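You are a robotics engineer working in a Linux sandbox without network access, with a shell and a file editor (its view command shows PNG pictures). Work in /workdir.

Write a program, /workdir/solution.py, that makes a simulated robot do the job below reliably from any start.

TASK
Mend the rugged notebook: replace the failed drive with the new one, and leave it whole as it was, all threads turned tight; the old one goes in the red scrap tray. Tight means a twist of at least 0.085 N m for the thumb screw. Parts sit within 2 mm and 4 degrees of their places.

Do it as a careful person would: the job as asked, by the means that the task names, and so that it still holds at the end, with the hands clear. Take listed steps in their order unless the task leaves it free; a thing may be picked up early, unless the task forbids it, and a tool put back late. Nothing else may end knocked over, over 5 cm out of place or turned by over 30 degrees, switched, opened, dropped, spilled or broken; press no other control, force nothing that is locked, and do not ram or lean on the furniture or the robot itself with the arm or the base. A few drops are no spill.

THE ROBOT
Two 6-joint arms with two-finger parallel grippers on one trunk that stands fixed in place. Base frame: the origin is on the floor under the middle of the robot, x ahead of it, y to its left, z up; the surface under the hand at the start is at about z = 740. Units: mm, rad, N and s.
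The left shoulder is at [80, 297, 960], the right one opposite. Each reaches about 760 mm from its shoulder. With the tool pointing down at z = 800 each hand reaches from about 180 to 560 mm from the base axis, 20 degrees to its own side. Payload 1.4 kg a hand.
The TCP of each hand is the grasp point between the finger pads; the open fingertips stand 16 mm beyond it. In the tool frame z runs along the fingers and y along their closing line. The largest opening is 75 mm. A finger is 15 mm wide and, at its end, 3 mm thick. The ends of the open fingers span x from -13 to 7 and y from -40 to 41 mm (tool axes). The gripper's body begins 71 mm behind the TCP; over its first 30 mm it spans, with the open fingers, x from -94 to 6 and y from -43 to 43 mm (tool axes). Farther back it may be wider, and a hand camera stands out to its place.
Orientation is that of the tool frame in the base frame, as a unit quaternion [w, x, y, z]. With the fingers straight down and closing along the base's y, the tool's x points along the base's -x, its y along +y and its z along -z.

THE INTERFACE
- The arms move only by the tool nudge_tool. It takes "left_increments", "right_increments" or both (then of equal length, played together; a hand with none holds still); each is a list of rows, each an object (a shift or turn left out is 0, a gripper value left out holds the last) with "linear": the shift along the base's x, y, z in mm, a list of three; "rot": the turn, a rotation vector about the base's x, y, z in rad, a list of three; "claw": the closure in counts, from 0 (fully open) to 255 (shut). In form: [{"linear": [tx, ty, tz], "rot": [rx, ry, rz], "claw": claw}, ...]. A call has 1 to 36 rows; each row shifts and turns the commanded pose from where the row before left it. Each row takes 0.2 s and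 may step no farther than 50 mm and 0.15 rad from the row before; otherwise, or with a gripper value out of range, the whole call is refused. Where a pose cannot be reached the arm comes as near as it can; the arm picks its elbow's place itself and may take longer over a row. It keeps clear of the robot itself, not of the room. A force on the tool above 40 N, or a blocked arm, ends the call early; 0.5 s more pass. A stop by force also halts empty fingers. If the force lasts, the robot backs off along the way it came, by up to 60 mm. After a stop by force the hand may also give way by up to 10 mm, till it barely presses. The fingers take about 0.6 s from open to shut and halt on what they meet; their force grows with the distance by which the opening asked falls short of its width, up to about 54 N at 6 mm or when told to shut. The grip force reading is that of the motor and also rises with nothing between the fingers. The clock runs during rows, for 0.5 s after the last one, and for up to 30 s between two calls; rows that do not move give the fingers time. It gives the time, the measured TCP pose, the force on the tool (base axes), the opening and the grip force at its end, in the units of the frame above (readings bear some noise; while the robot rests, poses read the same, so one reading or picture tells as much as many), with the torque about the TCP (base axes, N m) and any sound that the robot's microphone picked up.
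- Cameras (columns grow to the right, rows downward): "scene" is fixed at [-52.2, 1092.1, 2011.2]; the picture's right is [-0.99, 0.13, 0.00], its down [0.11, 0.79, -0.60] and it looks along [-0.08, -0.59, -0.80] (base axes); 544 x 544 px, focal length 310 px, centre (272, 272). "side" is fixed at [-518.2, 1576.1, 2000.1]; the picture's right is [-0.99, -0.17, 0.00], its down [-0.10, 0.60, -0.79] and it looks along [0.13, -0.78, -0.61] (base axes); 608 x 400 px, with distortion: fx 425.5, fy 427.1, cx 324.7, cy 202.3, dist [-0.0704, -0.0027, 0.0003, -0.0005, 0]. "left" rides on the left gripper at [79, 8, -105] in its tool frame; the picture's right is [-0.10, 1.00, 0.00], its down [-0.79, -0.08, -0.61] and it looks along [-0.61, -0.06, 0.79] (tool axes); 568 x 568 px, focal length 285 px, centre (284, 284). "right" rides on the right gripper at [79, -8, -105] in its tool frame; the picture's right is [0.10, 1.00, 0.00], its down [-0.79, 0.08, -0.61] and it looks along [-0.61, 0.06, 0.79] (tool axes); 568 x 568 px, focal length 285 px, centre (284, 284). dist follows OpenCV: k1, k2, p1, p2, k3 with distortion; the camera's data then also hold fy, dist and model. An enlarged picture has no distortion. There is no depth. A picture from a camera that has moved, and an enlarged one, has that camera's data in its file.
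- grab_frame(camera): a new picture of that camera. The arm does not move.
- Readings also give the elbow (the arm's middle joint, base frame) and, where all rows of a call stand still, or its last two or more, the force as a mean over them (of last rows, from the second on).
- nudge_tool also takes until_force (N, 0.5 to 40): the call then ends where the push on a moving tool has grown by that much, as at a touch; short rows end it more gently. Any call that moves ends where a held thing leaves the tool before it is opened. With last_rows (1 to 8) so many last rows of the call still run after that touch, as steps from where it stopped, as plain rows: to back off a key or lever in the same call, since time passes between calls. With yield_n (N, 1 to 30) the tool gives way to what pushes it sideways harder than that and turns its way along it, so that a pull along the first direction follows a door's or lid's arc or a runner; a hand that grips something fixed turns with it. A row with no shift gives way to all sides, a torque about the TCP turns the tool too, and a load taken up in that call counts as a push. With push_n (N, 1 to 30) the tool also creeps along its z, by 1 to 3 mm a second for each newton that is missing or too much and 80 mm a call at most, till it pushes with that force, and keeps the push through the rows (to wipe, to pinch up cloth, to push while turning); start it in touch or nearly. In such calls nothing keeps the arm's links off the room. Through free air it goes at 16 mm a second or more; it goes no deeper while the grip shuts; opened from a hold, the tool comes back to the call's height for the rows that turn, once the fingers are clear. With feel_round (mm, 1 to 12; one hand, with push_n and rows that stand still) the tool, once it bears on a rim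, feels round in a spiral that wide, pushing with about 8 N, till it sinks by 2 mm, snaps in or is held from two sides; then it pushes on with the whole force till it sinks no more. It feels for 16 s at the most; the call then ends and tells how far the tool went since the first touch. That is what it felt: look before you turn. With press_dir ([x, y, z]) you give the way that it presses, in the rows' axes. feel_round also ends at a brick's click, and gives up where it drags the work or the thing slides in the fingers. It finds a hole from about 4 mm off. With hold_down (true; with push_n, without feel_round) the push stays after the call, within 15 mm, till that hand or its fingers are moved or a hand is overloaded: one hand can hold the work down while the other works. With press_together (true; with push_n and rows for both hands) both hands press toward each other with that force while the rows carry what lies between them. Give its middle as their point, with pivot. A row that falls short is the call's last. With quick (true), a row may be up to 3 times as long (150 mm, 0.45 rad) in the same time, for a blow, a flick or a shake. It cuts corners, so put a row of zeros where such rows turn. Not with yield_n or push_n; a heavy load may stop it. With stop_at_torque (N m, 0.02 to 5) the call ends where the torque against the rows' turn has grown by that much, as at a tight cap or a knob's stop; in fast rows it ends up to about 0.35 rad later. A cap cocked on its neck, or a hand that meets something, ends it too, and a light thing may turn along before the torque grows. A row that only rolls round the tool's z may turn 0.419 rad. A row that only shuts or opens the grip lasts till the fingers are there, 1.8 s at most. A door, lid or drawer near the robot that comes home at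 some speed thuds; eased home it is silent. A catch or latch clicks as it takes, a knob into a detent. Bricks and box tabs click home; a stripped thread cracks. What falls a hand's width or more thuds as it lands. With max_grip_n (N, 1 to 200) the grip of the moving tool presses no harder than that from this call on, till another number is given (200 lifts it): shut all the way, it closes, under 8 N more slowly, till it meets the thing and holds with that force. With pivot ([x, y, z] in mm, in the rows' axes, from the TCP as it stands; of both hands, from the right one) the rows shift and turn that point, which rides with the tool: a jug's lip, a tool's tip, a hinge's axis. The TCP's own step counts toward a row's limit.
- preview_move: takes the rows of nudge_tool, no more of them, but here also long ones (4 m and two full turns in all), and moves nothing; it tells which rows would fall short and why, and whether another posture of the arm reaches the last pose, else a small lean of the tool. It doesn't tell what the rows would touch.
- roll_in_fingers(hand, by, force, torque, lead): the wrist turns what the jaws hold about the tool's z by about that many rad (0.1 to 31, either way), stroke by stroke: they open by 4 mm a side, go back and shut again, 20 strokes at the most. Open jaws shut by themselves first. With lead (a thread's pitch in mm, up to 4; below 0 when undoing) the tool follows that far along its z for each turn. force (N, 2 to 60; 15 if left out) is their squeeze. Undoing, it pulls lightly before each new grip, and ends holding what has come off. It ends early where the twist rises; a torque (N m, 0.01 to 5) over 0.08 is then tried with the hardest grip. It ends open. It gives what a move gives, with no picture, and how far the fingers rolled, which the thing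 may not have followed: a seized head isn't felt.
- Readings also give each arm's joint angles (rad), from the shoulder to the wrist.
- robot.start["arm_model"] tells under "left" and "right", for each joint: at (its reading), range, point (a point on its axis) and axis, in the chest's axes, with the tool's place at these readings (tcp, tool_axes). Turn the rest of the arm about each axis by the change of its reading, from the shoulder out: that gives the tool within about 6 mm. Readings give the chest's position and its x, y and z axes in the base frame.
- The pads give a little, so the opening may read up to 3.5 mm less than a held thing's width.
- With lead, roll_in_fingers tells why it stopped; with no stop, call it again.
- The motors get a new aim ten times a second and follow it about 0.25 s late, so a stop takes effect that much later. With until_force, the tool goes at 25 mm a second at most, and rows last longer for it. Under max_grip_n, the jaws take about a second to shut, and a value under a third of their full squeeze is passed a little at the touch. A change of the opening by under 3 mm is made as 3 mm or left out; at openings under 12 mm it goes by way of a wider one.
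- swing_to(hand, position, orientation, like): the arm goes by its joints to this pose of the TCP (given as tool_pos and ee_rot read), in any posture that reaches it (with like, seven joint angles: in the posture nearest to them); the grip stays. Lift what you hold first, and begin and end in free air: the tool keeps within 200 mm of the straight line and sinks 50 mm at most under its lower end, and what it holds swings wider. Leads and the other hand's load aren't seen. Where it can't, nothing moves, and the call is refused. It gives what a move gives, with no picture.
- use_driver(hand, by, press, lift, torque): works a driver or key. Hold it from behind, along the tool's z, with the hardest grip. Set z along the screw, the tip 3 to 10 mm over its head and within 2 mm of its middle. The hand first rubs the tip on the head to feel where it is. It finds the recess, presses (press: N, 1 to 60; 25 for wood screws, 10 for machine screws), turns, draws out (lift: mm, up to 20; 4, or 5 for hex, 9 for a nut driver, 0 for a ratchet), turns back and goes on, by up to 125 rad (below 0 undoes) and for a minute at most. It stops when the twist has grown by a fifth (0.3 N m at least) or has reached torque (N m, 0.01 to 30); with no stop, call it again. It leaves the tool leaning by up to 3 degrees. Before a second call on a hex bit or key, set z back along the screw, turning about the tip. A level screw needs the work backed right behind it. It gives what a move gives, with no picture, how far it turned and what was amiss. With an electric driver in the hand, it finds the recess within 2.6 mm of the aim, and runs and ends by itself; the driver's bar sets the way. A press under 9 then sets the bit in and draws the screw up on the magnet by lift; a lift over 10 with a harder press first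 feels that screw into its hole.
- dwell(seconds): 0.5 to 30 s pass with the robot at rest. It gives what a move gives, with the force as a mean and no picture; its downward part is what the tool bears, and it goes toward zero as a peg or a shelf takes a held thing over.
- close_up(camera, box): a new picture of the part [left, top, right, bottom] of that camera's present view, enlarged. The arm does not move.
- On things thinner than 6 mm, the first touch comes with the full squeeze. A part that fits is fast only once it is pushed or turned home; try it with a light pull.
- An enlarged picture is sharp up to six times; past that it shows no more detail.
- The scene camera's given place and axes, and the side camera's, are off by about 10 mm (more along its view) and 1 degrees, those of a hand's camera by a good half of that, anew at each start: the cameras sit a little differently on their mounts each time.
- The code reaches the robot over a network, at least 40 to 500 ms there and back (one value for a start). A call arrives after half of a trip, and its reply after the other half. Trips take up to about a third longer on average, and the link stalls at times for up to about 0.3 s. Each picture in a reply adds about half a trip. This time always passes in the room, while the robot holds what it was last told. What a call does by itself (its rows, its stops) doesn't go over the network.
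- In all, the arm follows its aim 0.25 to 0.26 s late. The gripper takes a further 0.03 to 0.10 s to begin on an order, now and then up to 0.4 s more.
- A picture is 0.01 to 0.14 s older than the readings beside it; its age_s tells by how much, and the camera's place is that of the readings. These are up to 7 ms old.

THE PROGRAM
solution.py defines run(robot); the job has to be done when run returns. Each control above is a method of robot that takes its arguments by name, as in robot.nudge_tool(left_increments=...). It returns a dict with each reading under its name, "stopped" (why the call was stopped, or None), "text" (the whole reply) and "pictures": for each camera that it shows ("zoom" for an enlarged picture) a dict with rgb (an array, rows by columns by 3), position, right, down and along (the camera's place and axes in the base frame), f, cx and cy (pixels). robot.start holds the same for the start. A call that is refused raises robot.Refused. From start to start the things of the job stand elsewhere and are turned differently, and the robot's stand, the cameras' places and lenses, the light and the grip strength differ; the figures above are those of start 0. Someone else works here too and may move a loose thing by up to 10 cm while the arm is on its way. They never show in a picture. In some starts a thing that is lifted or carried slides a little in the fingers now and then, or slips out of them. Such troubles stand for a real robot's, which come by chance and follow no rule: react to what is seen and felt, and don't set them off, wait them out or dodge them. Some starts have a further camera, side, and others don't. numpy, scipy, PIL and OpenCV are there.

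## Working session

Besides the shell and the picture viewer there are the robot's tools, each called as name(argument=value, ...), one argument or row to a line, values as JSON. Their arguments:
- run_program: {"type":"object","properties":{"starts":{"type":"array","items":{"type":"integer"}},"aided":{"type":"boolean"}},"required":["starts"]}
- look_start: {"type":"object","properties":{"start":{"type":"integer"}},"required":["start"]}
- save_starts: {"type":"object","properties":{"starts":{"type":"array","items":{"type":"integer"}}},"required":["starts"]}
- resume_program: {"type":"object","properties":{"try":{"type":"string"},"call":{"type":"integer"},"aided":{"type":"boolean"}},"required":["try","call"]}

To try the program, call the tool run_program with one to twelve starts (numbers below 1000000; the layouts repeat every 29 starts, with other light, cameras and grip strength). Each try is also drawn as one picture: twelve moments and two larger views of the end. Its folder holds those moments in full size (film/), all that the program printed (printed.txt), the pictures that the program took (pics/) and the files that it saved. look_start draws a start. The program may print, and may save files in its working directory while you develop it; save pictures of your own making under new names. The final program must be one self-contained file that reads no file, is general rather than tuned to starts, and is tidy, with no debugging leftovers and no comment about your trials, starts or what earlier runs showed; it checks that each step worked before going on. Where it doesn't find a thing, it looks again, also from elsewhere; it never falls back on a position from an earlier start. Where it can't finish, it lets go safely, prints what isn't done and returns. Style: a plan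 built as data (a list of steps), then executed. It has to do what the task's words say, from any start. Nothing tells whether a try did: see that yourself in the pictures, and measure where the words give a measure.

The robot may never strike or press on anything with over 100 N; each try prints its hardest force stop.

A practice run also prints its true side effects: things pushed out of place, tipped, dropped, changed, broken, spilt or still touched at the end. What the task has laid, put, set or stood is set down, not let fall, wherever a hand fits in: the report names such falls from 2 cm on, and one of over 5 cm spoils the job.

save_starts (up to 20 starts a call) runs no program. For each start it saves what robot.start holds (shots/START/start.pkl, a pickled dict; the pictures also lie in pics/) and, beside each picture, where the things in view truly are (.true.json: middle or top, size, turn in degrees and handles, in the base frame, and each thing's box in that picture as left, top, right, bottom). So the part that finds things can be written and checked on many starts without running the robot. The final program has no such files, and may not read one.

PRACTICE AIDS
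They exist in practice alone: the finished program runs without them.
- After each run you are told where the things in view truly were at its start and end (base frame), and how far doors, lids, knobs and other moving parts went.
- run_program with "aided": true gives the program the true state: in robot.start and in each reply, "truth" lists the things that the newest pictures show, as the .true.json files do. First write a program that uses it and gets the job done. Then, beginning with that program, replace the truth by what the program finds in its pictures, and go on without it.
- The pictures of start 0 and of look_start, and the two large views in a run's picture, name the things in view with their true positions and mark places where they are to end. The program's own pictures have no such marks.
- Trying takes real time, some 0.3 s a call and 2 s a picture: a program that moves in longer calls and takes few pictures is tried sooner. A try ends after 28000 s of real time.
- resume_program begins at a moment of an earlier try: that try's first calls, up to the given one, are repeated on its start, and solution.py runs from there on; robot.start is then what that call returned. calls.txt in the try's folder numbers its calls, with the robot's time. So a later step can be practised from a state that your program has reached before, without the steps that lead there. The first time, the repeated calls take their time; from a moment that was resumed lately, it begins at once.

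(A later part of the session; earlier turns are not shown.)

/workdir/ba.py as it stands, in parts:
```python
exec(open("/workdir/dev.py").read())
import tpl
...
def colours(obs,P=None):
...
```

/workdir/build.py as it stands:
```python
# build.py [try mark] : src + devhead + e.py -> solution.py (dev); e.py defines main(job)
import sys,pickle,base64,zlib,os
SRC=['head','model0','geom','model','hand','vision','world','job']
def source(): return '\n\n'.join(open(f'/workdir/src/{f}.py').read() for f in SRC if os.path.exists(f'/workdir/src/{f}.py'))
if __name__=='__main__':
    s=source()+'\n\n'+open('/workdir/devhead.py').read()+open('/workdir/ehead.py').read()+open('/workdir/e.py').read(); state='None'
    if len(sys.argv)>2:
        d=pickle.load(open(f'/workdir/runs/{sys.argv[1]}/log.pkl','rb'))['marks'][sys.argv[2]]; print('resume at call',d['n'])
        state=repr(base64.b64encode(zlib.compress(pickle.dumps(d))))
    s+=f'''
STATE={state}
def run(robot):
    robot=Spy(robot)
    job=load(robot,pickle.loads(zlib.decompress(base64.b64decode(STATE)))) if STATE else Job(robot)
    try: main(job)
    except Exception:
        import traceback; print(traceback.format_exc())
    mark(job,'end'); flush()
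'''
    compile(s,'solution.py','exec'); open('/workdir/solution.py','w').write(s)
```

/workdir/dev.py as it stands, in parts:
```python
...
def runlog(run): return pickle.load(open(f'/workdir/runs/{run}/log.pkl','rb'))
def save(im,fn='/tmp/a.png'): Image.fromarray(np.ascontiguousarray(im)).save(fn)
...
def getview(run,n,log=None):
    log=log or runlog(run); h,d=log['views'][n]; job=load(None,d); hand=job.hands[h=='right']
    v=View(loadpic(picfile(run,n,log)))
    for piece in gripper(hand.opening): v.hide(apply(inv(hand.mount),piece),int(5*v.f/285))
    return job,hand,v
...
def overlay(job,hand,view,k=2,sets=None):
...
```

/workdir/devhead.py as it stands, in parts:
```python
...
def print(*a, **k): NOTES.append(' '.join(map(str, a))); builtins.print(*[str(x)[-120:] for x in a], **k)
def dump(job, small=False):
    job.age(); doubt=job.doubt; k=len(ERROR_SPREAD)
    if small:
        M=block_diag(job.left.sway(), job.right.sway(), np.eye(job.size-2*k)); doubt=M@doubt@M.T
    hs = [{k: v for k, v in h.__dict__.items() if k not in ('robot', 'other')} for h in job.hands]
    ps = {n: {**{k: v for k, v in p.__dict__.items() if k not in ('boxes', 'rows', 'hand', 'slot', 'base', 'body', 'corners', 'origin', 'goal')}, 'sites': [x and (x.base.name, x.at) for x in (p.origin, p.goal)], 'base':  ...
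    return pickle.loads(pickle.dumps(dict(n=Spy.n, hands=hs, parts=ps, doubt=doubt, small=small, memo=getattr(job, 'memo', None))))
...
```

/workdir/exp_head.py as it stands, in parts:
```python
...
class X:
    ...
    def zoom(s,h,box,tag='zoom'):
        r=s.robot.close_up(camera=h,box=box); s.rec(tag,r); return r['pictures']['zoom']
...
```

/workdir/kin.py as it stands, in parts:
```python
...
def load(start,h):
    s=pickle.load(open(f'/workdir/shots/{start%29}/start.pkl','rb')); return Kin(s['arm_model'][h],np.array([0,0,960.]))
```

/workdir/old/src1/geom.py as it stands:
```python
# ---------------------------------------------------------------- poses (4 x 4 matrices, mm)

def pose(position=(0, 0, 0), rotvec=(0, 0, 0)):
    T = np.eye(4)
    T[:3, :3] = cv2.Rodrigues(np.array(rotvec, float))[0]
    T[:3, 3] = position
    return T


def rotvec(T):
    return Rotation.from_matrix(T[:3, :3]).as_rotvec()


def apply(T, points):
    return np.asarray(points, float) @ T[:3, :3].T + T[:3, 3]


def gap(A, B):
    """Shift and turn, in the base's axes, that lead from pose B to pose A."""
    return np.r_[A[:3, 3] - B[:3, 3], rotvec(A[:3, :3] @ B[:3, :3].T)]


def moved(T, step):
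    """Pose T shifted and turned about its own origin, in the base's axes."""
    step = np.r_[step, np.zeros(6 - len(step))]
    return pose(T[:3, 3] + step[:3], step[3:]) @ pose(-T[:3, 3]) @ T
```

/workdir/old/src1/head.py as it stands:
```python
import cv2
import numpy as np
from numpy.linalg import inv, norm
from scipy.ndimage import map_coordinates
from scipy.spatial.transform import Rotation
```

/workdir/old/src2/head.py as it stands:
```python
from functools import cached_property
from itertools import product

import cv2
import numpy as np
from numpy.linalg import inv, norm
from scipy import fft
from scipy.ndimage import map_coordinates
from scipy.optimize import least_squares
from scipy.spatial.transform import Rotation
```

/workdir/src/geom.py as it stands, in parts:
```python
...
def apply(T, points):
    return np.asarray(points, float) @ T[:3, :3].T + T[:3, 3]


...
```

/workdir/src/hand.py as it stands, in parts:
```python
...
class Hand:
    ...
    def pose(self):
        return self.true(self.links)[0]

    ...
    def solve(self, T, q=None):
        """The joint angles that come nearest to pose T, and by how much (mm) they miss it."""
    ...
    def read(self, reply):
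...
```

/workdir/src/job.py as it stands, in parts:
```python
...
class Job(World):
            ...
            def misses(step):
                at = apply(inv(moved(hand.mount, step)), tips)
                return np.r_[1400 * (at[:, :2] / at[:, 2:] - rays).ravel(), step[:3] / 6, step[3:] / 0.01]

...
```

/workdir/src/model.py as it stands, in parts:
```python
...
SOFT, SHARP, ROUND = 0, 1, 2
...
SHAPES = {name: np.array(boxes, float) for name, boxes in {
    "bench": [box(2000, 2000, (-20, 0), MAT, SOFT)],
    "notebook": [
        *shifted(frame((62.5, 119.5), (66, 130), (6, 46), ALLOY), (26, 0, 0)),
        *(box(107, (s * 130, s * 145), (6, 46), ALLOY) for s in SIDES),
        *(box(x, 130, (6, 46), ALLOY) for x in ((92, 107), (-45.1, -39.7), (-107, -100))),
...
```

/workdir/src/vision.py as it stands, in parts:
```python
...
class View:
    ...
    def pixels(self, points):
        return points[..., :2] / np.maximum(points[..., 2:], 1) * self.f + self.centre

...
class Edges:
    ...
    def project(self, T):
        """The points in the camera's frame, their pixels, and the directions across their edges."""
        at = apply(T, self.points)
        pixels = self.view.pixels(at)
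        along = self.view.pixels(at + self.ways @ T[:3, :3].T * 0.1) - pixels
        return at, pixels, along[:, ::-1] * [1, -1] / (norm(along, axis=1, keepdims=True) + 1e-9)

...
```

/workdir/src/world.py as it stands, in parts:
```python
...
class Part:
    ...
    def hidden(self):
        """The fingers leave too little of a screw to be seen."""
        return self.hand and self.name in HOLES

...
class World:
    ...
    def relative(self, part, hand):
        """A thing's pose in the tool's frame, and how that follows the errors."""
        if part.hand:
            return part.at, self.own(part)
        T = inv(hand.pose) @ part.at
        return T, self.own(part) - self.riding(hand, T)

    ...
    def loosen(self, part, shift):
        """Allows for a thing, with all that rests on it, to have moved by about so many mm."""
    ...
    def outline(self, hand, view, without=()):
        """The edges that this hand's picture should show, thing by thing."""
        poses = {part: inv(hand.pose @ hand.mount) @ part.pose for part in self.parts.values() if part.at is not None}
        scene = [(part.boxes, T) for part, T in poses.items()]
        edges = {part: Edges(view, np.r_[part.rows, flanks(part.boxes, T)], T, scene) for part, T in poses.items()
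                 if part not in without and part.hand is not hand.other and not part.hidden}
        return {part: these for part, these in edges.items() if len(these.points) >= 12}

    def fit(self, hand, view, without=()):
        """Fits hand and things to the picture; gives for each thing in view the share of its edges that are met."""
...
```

View /tmp/a.png

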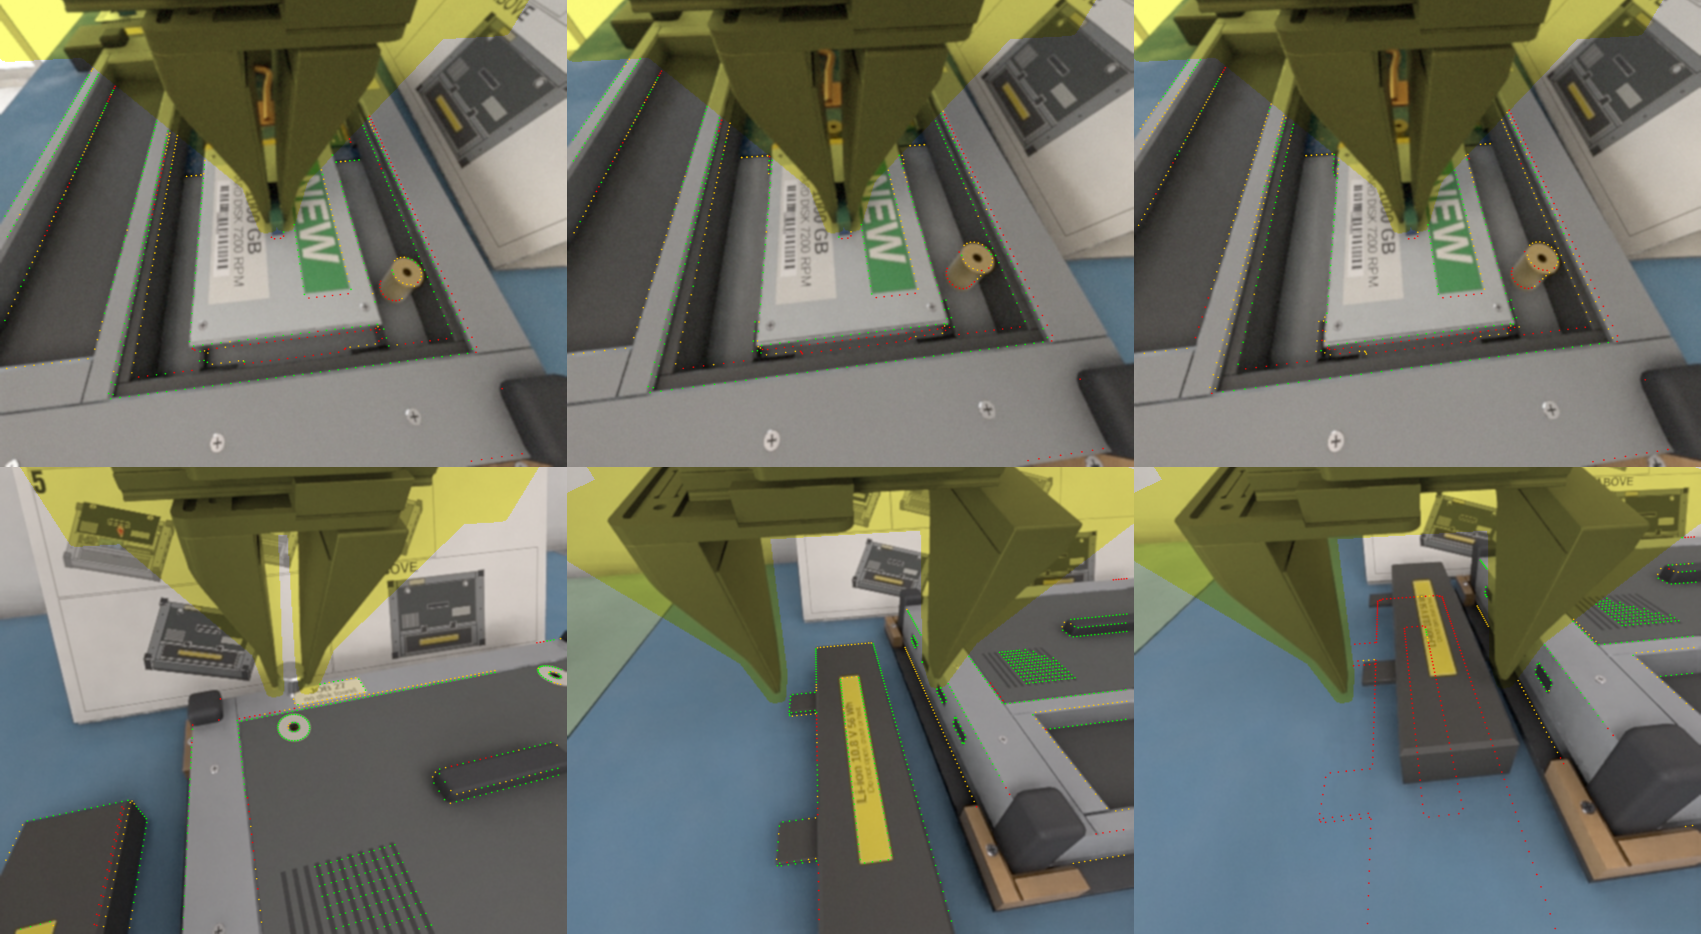

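```bash
cd /workdir && cat > zoom.py <<'E'
# zoom.py run (n part x y z half)... : enlarged crops round a point of a part, raw and with the fitted edges
exec(open("/workdir/dev.py").read())
run=sys.argv[1]; L=runlog(run); ims=[]; a=sys.argv[2:]
for i in range(0,len(a),6):
    n=int(a[i]); job,hand,v=getview(run,n,L); job.fit(hand,v); P=job.parts[a[i+1].replace('_',' ')]; half=int(a[i+5]); k=max(280//half,1)
    sets=[(e,inv(hand.mount)@job.relative(p,hand)[0]) for p,e in job.outline(hand,v).items()]; v.hidden[:]=0
    c=np.clip((v.pixels(apply(inv(hand.pose@hand.mount)@P.pose,[float(x) for x in a[i+2:i+5]]))*k).astype(int),280,568*k-280)
    ims.append(np.vstack([overlay(job,hand,v,k,s)[::-1,::-1][c[1]-200:c[1]+200,c[0]-280:c[0]+280][::-1,::-1] for s in ([],sets)]))
save(np.hstack(ims))
E
python zoom.py 043_start4 533 new_drive 0 -45 5 110 568 new_drive 0 -45 5 110 524 new_drive 0 -45 5 110
cat > estat.py <<'E'
# estat.py run... : per-edge rates and bias after the fit -> /tmp/estat_RUN.pkl
exec(open("/workdir/dev.py").read())
for run in sys.argv[1:]:
    L=runlog(run); out=[]; shares=[]
    for n in sorted(L['views'])[::1]:
        job,hand,v=getview(run,n,L)
        if job.notebook.base is None: continue
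        for p in job.parts.values():
            if p.hand is hand: job.loosen(p,0.5)
        met=job.fit(hand,v); shares.append((n,{p.name:m for p,m in met.items()}))
        for p,e in job.outline(hand,v).items():
            T=inv(hand.mount)@job.relative(p,hand)[0]; m,sl=e.misses(T,4); at,px,ac=e.project(T)
            out.append((n,p.name,met.get(p,0),e.points,e.ways,e.owners,m,sl[:,:3],e.weights,v.colours(px-2.5*ac),v.colours(px+2.5*ac),e.change))
    pickle.dump((out,shares),open(f'/tmp/estat_{run}.pkl','wb'))
E
export OMP_NUM_THREADS=1; time (python estat.py 043_start4 043_start0 & python estat.py 043_start8 043_start20; wait)
```

```text
real	5m14.279s
user	9m24.569s
sys	0m6.022s
```

View /tmp/a.png

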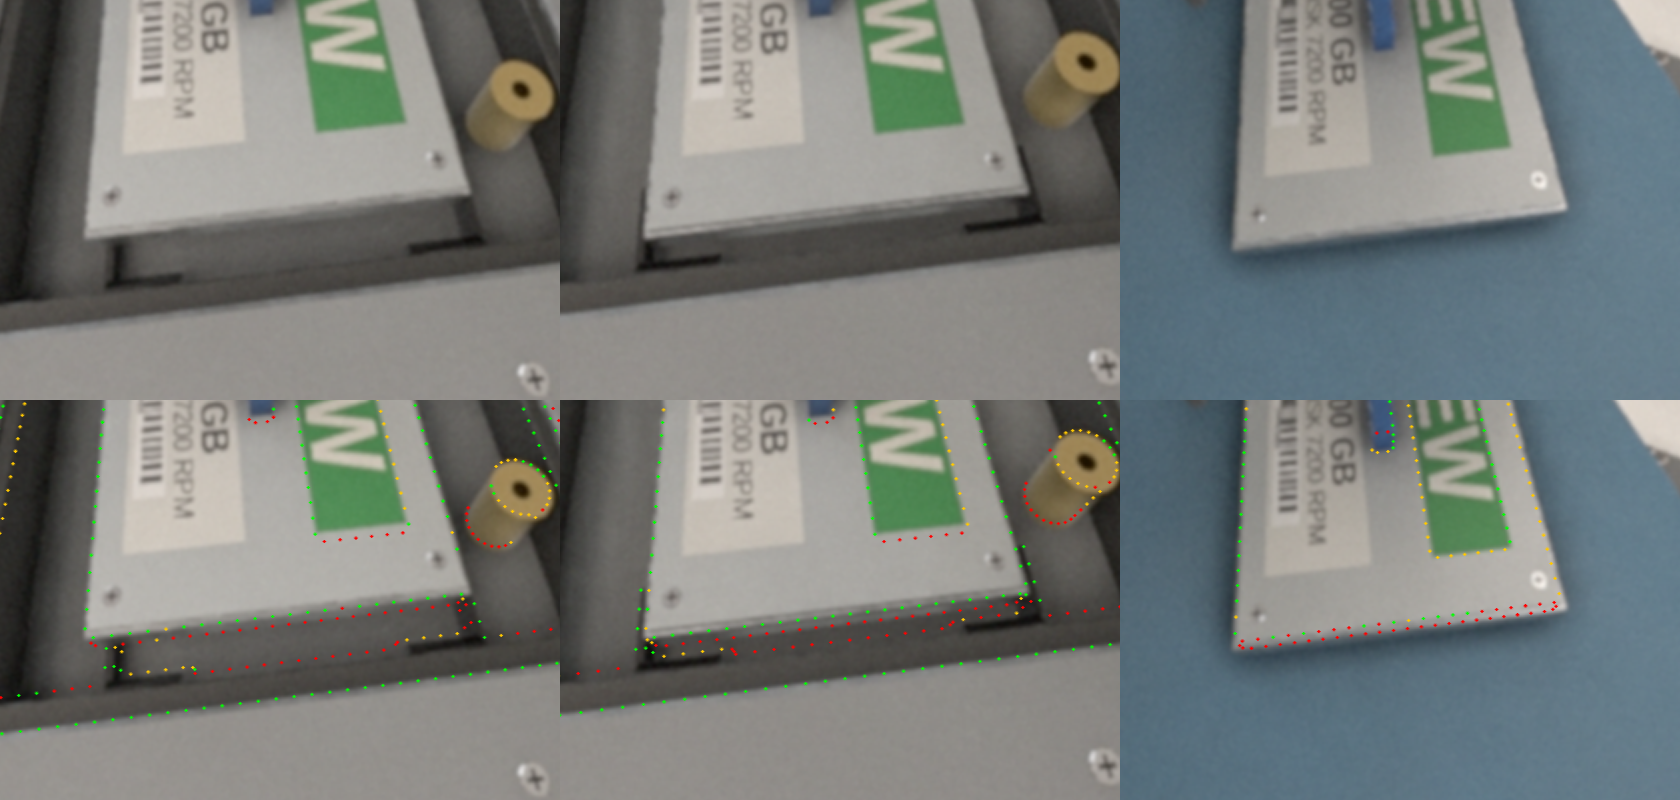

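```bash
cd /workdir && cat > erep.py <<'E'
exec(open("/workdir/dev.py").read())
from collections import defaultdict
E=defaultdict(list)
for f in glob.glob('/tmp/estat_*.pkl'):
    out,sh=pickle.load(open(f,'rb'))
    for n,name,met,pts,ways,own,m,sl,w,c0,c1,ch in out:
        if met<0.3 and name!='tray' or name not in [a.replace('_',' ') for a in sys.argv[2:]]: continue
        B=SHAPES[name]
        for i in range(len(m)):
            b=B[int(own[i])]; ax=np.abs(ways[i]).argmax()
            key=(name,int(own[i]),'flank' if ax==2 else f'z{pts[i,2]:.1f}') if b[9]==ROUND else (name,int(own[i]),' '.join('*' if k==ax else f'{pts[i,k]:.1f}' for k in range(3)))
            s=sl[i].copy()
            if b[9]==ROUND: r=pts[i,:2]-b[:4].reshape(2,2).mean(1); s=np.array([s[:2]@r/norm(r),0,s[2]])
            crease=np.ptp(ch[i])<1e-6 and abs(w[i]*1.4-0.885)<0.01
            E[key+('C' if crease else '',)].append((m[i],*s,np.log((c1[i]+5)/(c0[i]+5))@ch[i],w[i]*1.4))
for key in sorted(E):
    a=np.array(E[key])
    if len(a)<int(sys.argv[1]): continue
    ok=np.isfinite(a[:,0]); rate=(np.abs(a[ok,0])<1.2).sum()/len(a); d=np.zeros(3)
    if ok.sum()>10:
        for _ in range(8):
            w=1/(1+((a[ok,0]-a[ok,1:4]@d)/1.0)**2); A=a[ok,1:4]; d=np.linalg.solve(A.T*w@A+0.03*w.sum()*np.eye(3),A.T*w@a[ok,0])
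    if rate<0.7 or np.abs(d).max()>0.3: print(*key[1:],'| n',len(a),f'found {ok.mean():.2f} met {rate:.2f} d',d,f'con {np.median(a[:,4]):.2f}/{np.median(a[:,5]):.2f}')
E
python - <<'E'
import pickle
L=pickle.load(open('/workdir/runs/043_start8/log.pkl','rb')); S={}
for n,k,kw,r in L['log']:
    for t in r.get('truth',[]): S[t['name'],len(t['size'])]=t['size']
print({k:v for k,v in S.items() if any(x in k[0] for x in ('drive','caddy','cover','batt','tray','block','notebook','thumb screw')) and 'driver' not in k[0]})
E
for p in new_drive old_drive block tray; do echo == $p; python erep.py 150 $p; done
```

```text
{('service cover', 3): [236.0, 122.0, 13.0], ('drive', 3): [100.0, 70.0, 20.0], ('clip-in battery', 3): [210.0, 72.0, 28.0], ('thumb screw', 3): [14.0, 14.0, 17.0], ('red scrap tray', 2): [140.0, 100.0], ('screw block', 3): [120.0, 40.0, 16.0], ('rugged notebook', 3): [294.0, 218.0, 50.0], ('red scrap tray', 3): [150.0, 110.0, 25.0], ('notebook leaflet', 3): [420.0, 193.0, 265.0], ('parts block', 3): [184.0, 92.0, 12.0], ('steel caddy', 3): [126.0, 77.0, 21.0], ('failed drive', 3): [100.0, 70.0, 20.0]}
== new_drive
0 * -48.6 0.0  | n 2322 found 0.05 met 0.02 d [ 0.   -0.22  4.35] con -0.73/0.48
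0 * -48.6 9.6  | n 646 found 1.00 met 0.92 d [-0.   -0.58 -0.36] con 1.14/0.96
0 -34.1 * 9.6 C | n 221 found 0.97 met 0.74 d [-0.49  0.    0.83] con 0.37/0.88
0 -34.1 -48.6 *  | n 251 found 0.37 met 0.15 d [ 1.17 -0.09  0.  ] con 0.09/0.48
0 34.1 * 0.0  | n 307 found 0.51 met 0.20 d [-0.43 -0.    1.29] con 0.25/0.45
0 34.1 * 9.6  | n 3993 found 0.99 met 0.96 d [ 0.21 -0.   -0.31] con 1.60/0.41
0 34.1 * 9.6 C | n 346 found 1.00 met 0.58 d [ 1.23 -0.    0.68] con 1.09/0.88
0 34.1 -48.6 *  | n 218 found 0.60 met 0.22 d [-0.84  0.25 -0.  ] con 1.66/1.40
1 * 50.0 0.0  | n 471 found 1.00 met 0.69 d [-0.   -0.16  0.46] con 0.83/1.40
2 * -11.0 9.6  | n 262 found 1.00 met 0.31 d [0.   0.58 1.63] con 0.49/1.40
2 2.6 * 20.4  | n 457 found 0.77 met 0.47 d [-0.02  0.    0.79] con 0.28/1.04
2 2.6 -11.0 *  | n 262 found 0.86 met 0.64 d [-0.36  0.06 -0.  ] con 0.76/1.40
3 * -37.0 9.6  | n 852 found 0.95 met 0.34 d [0.   1.28 0.63] con 0.14/1.40
3 26.2 * 9.6  | n 4367 found 0.99 met 0.89 d [-0.32 -0.    0.11] con 0.93/1.40
== old_drive
0 * -48.6 9.6  | n 2363 found 0.99 met 0.82 d [-0.   -0.42 -0.47] con 0.92/1.29
0 -34.1 * 0.0  | n 460 found 1.00 met 0.87 d [-0.61  0.    0.46] con 1.66/1.40
0 -34.1 * 9.6  | n 1056 found 0.89 met 0.75 d [-0.19  0.   -0.64] con 0.73/1.29
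0 -34.1 * 9.6 C | n 2252 found 1.00 met 0.55 d [ 0.35 -0.   -0.29] con 1.08/0.88
0 34.1 * 9.6  | n 4975 found 0.96 met 0.86 d [ 0.37 -0.   -0.5 ] con 0.57/1.14
1 * 50.0 0.0  | n 242 found 1.00 met 0.55 d [ 0.   -0.53 -0.51] con 0.79/1.40
1 * 50.0 9.6 C | n 2388 found 0.99 met 0.80 d [ 0.   -0.1  -0.47] con 1.34/0.88
1 34.1 50.0 *  | n 328 found 0.82 met 0.65 d [ 0.41 -0.25 -0.  ] con 0.55/1.03
2 2.6 * 20.4  | n 966 found 0.97 met 0.70 d [ 0.01 -0.    0.46] con 0.72/1.40
2 2.6 11.0 *  | n 339 found 0.99 met 0.79 d [ 0.24 -0.42 -0.  ] con 0.79/0.78
== block
0 * -60.0 0.0  | n 454 found 0.91 met 0.81 d [ 0.   -0.16  0.43] con 0.50/1.08
0 * -60.0 16.0 C | n 679 found 0.98 met 0.88 d [-0.    0.13 -0.36] con 1.26/0.88
0 * 60.0 0.0  | n 761 found 0.60 met 0.41 d [0.   0.23 0.44] con 0.27/1.08
0 -20.0 60.0 *  | n 271 found 0.98 met 0.82 d [ 0.35  0.36 -0.  ] con 0.56/1.08
0 20.0 * 0.0  | n 1384 found 0.71 met 0.53 d [ 0.18 -0.   -0.02] con 0.30/1.08
0 20.0 60.0 *  | n 512 found 0.82 met 0.66 d [-0.15  0.09 -0.  ] con 0.39/1.08
== tray
0 * 72.2 20.4 C | n 425 found 0.96 met 0.20 d [0.   0.21 2.21] con 0.69/0.88
0 * 74.4 0.0  | n 2306 found 0.93 met 0.50 d [-0.   -1.05  0.15] con 0.94/1.40
0 * 74.4 20.4  | n 558 found 0.97 met 0.73 d [ 0.    0.49 -0.14] con 1.15/1.40
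0 * 74.4 20.4 C | n 1383 found 0.77 met 0.13 d [-0.    0.19  2.62] con 0.32/0.88
0 55.3 74.4 *  | n 744 found 0.65 met 0.12 d [-1.27 -1.68 -0.  ] con 0.30/1.40
1 52.7 * 20.4  | n 723 found 0.94 met 0.29 d [-0.97 -0.    1.05] con 1.31/1.40
1 52.7 * 20.4 C | n 1008 found 0.87 met 0.46 d [ 0.04 -0.    0.93] con 0.54/0.88
1 55.3 * 20.4  | n 1049 found 0.89 met 0.37 d [-1.15  0.    0.86] con 0.91/1.40
1 55.3 * 20.4 C | n 1172 found 0.79 met 0.48 d [-0.31  0.   -0.08] con 0.22/0.88
2 * -72.2 20.4 C | n 388 found 0.90 met 0.36 d [ 0.   -0.72  1.37] con 0.87/0.88
2 * -74.4 0.0  | n 1947 found 0.94 met 0.61 d [ 0.    1.04 -0.49] con 0.86/1.40
2 * -74.4 20.4  | n 308 found 0.90 met 0.60 d [-0.    0.13  0.31] con 1.16/1.40
2 * -74.4 20.4 C | n 1167 found 0.86 met 0.32 d [ 0.   -0.31  2.  ] con 0.40/0.88
2 -55.3 -74.4 *  | n 557 found 0.67 met 0.27 d [ 1.12  1.43 -0.  ] con 0.40/1.40
3 -52.7 * 20.4  | n 626 found 0.95 met 0.32 d [-0.32 -0.    2.3 ] con 0.67/1.40
3 -52.7 * 20.4 C | n 433 found 0.98 met 0.34 d [-0.5  -0.    1.28] con 0.87/0.88
3 -55.3 * 20.4  | n 342 found 0.98 met 0.52 d [-0.26 -0.   -1.1 ] con 0.85/1.40
3 -55.3 * 20.4 C | n 1481 found 0.69 met 0.42 d [-0.1  -0.    0.38] con 0.20/0.88
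```

```bash
cd /workdir && ls && wc -l src/*.py model.tpl
```

```text
an.py
an2.py
ba.py
build.py
crop.py
dev.py
devhead.py
dips.py
e.py
ehead.py
erep.py
estat.py
ev.sh
exp_head.py
fr.py
kfit.py
kfit2.py
kfit3.py
kin.py
kseq.py
lagrep.py
lagview.py
lay.py
m1.py
meas
meas.py
model.tpl
mont.py
offl.py
old
pics
plantest.py
plot.py
rep.sh
runs
scr.py
shares.py
shots
show.py
solution.py
src
start0
sub.py
summ.py
tl.py
tpl.py
zoom.py
   56 src/geom.py
  264 src/hand.py
   13 src/head.py
  555 src/job.py
   97 src/model.py
  233 src/vision.py
  268 src/world.py
   97 model.tpl
 1583 total
```

```bash
cd /workdir && cat src/head.py src/geom.py && cat model.tpl | cut -c1-220
```

```text
import re
from functools import cached_property
from itertools import product, takewhile
from typing import NamedTuple

import cv2
import numpy as np
from numpy.linalg import inv, norm
from scipy import fft
from scipy.linalg import block_diag
from scipy.ndimage import map_coordinates
from scipy.optimize import least_squares
from scipy.spatial.transform import Rotation
# ---------------------------------------------------------------- poses (4 x 4 matrices; mm and rad)

def pose(position=(0, 0, 0), turn=(0, 0, 0)):
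    T = np.eye(4)
    T[:3, :3] = cv2.Rodrigues(np.array(turn, float))[0]
    T[:3, 3] = position
    return T


def placed(x, y, z, yaw=0.0):
    return pose((x, y, z), (0, 0, yaw))


def yaw_of(T):
    return np.arctan2(T[1, 0] - T[0, 1], T[0, 0] + T[1, 1])


def apply(T, points):
    return np.asarray(points, float) @ T[:3, :3].T + T[:3, 3]


def gap(A, B):
    """The shift and the turn, in the base's axes, that lead from pose B to pose A."""
    return np.r_[A[:3, 3] - B[:3, 3], Rotation.from_matrix(A[:3, :3] @ B[:3, :3].T).as_rotvec()]


def moved(T, step):
    """Pose T shifted, and turned about its own origin, in the base's axes."""
    step = np.r_[step, np.zeros(6 - len(step))]
    return pose(T[:3, 3] + step[:3], step[3:]) @ pose(-T[:3, 3]) @ T


def raised(T, height):
    return moved(T, (0, 0, height))


def stepped(T, step):
    """Pose T shifted and turned in its own axes."""
    return T @ pose(step[:3], step[3:])


def pointing(position, yaw, tilt):
    """A tool pose: fingers down, then tilted about their closing line away from the camera, then turned by yaw."""
    return placed(*position, yaw) @ pose(turn=(0, np.pi - tilt, 0))


def eased(count):
    """Shares of a way, one for each row, that begin and end gently."""
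    t = np.arange(1, count + 1) / count
    return t * t * (3 - 2 * t)


def carried(T):
    """The step, in its own axes, of a frame that rides at pose T on another, for each step of that other."""
    back = T[:3, :3].T
    return np.block([[back, -back @ np.cross(np.eye(3), T[:3, 3])], [0 * back, back]])
# ---------------------------------------------------------------- the things, as boxes

BENCH = 740.0
MAT, ALLOY, DARK, BLACK = (70, 107, 140), (125, 130, 138), (58, 60, 60), (40, 42, 43)
WHITE, CREAM, YELLOW, WOOD, RED = (200, 200, 198), (212, 202, 158), (215, 185, 45), (150, 120, 88), (165, 45, 42)
STEEL, BEIGE, BRASS, COPPER = (175, 175, 175), (150, 138, 125), (180, 145, 75), (185, 105, 62)
BOARD, GREEN, BLUE = (56, 78, 105), (52, 108, 64), (58, 108, 180)
SOFT, SHARP, ROUND = 0, 1, 2
SIDES = (1, -1)
HOLES = {"left screw": -40, "right screw": 0, "inner screw": 40}      # where along the block each screw waits


def box(x, y, z, colour, edges=SHARP):
    """A number for x or y stands for plus and minus it; one for z for a flat label."""
    x, y = (span if np.ndim(span) else (-span, span) for span in (x, y))
    return [*sorted(x), *sorted(y), *(z if np.ndim(z) else (z, z + 0.002)), *colour, edges]


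def disc(x, y, radius, z, colour):
    return box((x - radius, x + radius), (y - radius, y + radius), z, colour, ROUND)


def frame(inner, outer, z, colour):
    """Four walls between two rectangles, each given by its half sides."""
    return [wall for s in SIDES for wall in (box(outer[0], (s * inner[1], s * outer[1]), z, colour),
                                             box((s * inner[0], s * outer[0]), inner[1], z, colour))]


def corners(inner, outer, begin, z, colour):
    """Four angles between two rectangles."""
    return [wall for a, b in product(SIDES, SIDES) for wall in (
        box((a * begin[0], a * outer[0]), (b * inner[1], b * outer[1]), z, colour),
        box((a * inner[0], a * outer[0]), (b * begin[1], b * inner[1]), z, colour))]


def shifted(boxes, offset):
    return np.array(boxes, float) + np.r_[np.repeat(offset, 2), np.zeros(4)]


def drive(body, label):
    return [box($dw=34.1, ($dy0=-48.6, $dys=46), (0, $dh=9.6), body), box($dw, ($dys, $dy1=50), (0, $dh), YELLOW),
            box($dtw=2.6, $dtl=11, ($dh, $dth=20.4), BLUE), box(($dlx0=8, $dlx1=26.2), ($dly0=-37, $dly1=33.1), $dh, label),
            box(($dwx0=-28.5, $dwx1=-5.3), ($dly0, $dly1), $dh, WHITE)]


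SHAPES = {name: np.array(boxes, float) for name, boxes in {
    "bench": [box(2000, 2000, (-20, 0), MAT, SOFT)],
    "notebook": [
        *shifted(frame(($rx=62.5, $ry=119.5), (66, 130), (6, $rim=46), ALLOY), ($cx=26, 0, 0)),
        *(box($nx=107, (s * 130, s * $ny=145), (6, $rim), ALLOY) for s in SIDES),
        *(box(x, 130, (6, $rim), ALLOY) for x in ((92, $nx), ($bx1=-45.1, -39.7), (-$nx, $bx0=-100))),
        *(box(($bx0, $bx1), (s * $by=107.1, s * 130), (6, $rim), ALLOY) for s in SIDES),
        box(($bx0, $bx1), $by, (6, $bz=27.3), DARK), box(($jx0=90.7, $jx1=104.4), ($jy0=37, $jy1=83.5), $rim, CREAM),
        *(box((a * 90.5, a * 109.5), (b * 128.5, b * 147.5), (6, 56), BLACK, SOFT) for a, b in product(SIDES, SIDES)),
        *(box((x - 8, x + 8), (s * 145, s * 145.01), (26, 34), BLACK) for x in (-40, -10, 25, 55) for s in SIDES),
        box((107, 330), (-170, 250), (0, 7), ALLOY, SOFT), box(121, 159, (0, 6), BLACK, SOFT),
        *(box((a * 80, a * 121), (b * 118, b * 160), (6, 14), WOOD, SOFT) for a, b in product(SIDES, SIDES)),
        *shifted(frame(($lx=57.5, $ly=114.1), ($rx, $ry), (6, $lz=43.1), BLACK), ($cx, 0, 0)),
        box((-32, 84), ($py=-4.5, 115), (6, $pz=21.6), BOARD), box((-32, 84), (-115, $py), (6, $pz), ALLOY),
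        box(($gx0=47.3, $gx1=79.6), ($gy0=7.2, $gy1=76), ($gz=25.6 - 1, $gz), GREEN), box(($hx0=57.7, $hx1=68.8), ($hy0=16.3, $hy1=69.9), $gz, WHITE),
        box(($kx0=14.3, $kx1=36.1), ($ky0=35.9, $ky1=62), ($pz, $kz=16), COPPER), box((23, 31), (38, 110), (24, 28), COPPER, SOFT),
        box(($fx0=-28.1, $fx1=18.2), ($fy0=64.8, $fy1=111), ($pz, $fz=31.6), ALLOY), disc($fx=-5, $fy=87.9, $fr=20.8, $fz, DARK),
        *(disc($sx=76, s * $sy=88, $pr=5.9, ($pz, $lz), BRASS) for s in SIDES), disc($cx, $iy=8, $pr, ($pz, $iz=30.7), BRASS),
        *shifted([*corners(($qx0=36.6, $qy0=50.9), ($qx1=38.4, $qy1=53.6), ($qx2=21, $qy2=37.5), ($pz, $qz=27.3), BLACK),
                  box($qx2, ($qy0, $qy1), ($pz, $qzy=26.1), YELLOW)], ($cx, $dy=-60, 0))],
    "cover": [
        box($cw=61.2, $cl=118, (0, $ch=3.6), DARK), box(($clx0=-37.4, $clx1=-15.1), ($cly0=-99.8, $cly1=-43.8), $ch, WHITE),
        box($hw=5.8, $hl=31.6, ($ch, $hh=12.1), BLACK),
        *(box((-49.5, -13.5), (y, y + 2), $ch, (32, 33, 34)) for y in np.arange(62, 94, 4.5)),
        *(disc(50, s * $sy, radius, z, colour) for s in SIDES for radius, z, colour in (($wr=9, $ch, BEIGE), (3.2, $ch + 0.01, BLACK)))],
    "battery": [
        box($bw=26, $bl=104.8, (0, $bhs=26.2), DARK), box($bwt=23.2, $blt=102.2, ($bhs, $bh=28.4), DARK),
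        box($blw=7.1, $bll=60, $bh, YELLOW),
        *(box(($bw, $btx=46), (s * $bty0=36.1, s * $bty1=53.9), ($btz0=18.3, $btz1=22), DARK) for s in SIDES)],
    "caddy": [
        *(box((s * $aw0=26.8, s * $aw=38.5), ($ay0=-49.1, $ay1=49.1), (11, $ah=12.2), ALLOY) for s in SIDES),
        *(box($aw0, y, (11, $ah), ALLOY) for y in (($ay0, $awy0=-29.8), ($awy1=37.9, $ay1))),
        *(box((s * 36.5, s * $aw), $ask=37.5, (0, 11), ALLOY) for s in SIDES),
        *(box((s * $as0=29, s * $as1=36.9), $asl=45.9, $ah, DARK) for s in SIDES),
        box($atw=8.1, ($ay1, $aty=77), (11, $ah), ALLOY), box($abw=10.9, ($aby0=-41.9, $aby1=-36.9), ($ah, $abh=21), BLUE)],
    "old drive": drive(DARK, RED),
    "new drive": drive((160, 165, 172), GREEN),
    "tray": [*frame(($tx0=52.7, $ty0=72.2), ($tx1=55.3, $ty1=74.4), (0, $tz=20.4), RED), box(52, 72, (0, 4), RED, SOFT)],
    "block": [box($kx=20, $ky=60, (0, $kz=16), WOOD)],
    **{name: [disc(0, 0, $sr=6.9, (0, $sh=8.1), STEEL), disc(0, 0, $sq=2, (-$sl=8, 0), STEEL)] for name in HOLES},
}.items()}
SEATS = {"cover": placed($cx, 0, 43), "battery": placed($bx=-72.1, 0, 28), "caddy": placed($cx, $dy, 21),
         "old drive": placed($cx, $dy, 21), "new drive": placed($cx, $dy, 21), "inner screw": placed($cx, $iy, 21 + $ah),
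         "left screw": placed($sx, $sy, 43 + $ch), "right screw": placed($sx, -$sy, 43 + $ch)}


def gripper(opening):
    """The corners of the convex pieces of the gripper, in the tool's frame."""
    tip = [(x, y, z) for x, wide, z in ((7, 3.5, 17), (-7, 3.5, 17), (7, 8, -15), (-34, 8, -15)) for y in (0, wide)]
    root = tip[4:] + [(7, 0, -70), (-80, 0, -70), (7, 38, -66), (7, 38, -72)]
    fingers = [(np.array(piece) + [0, opening / 2, 0]) * [1, side, 1] for piece in (tip, root) for side in SIDES]
    return fingers + [np.array(list(product((7, -94), (55, -55), (-65, -130))), float)]
```

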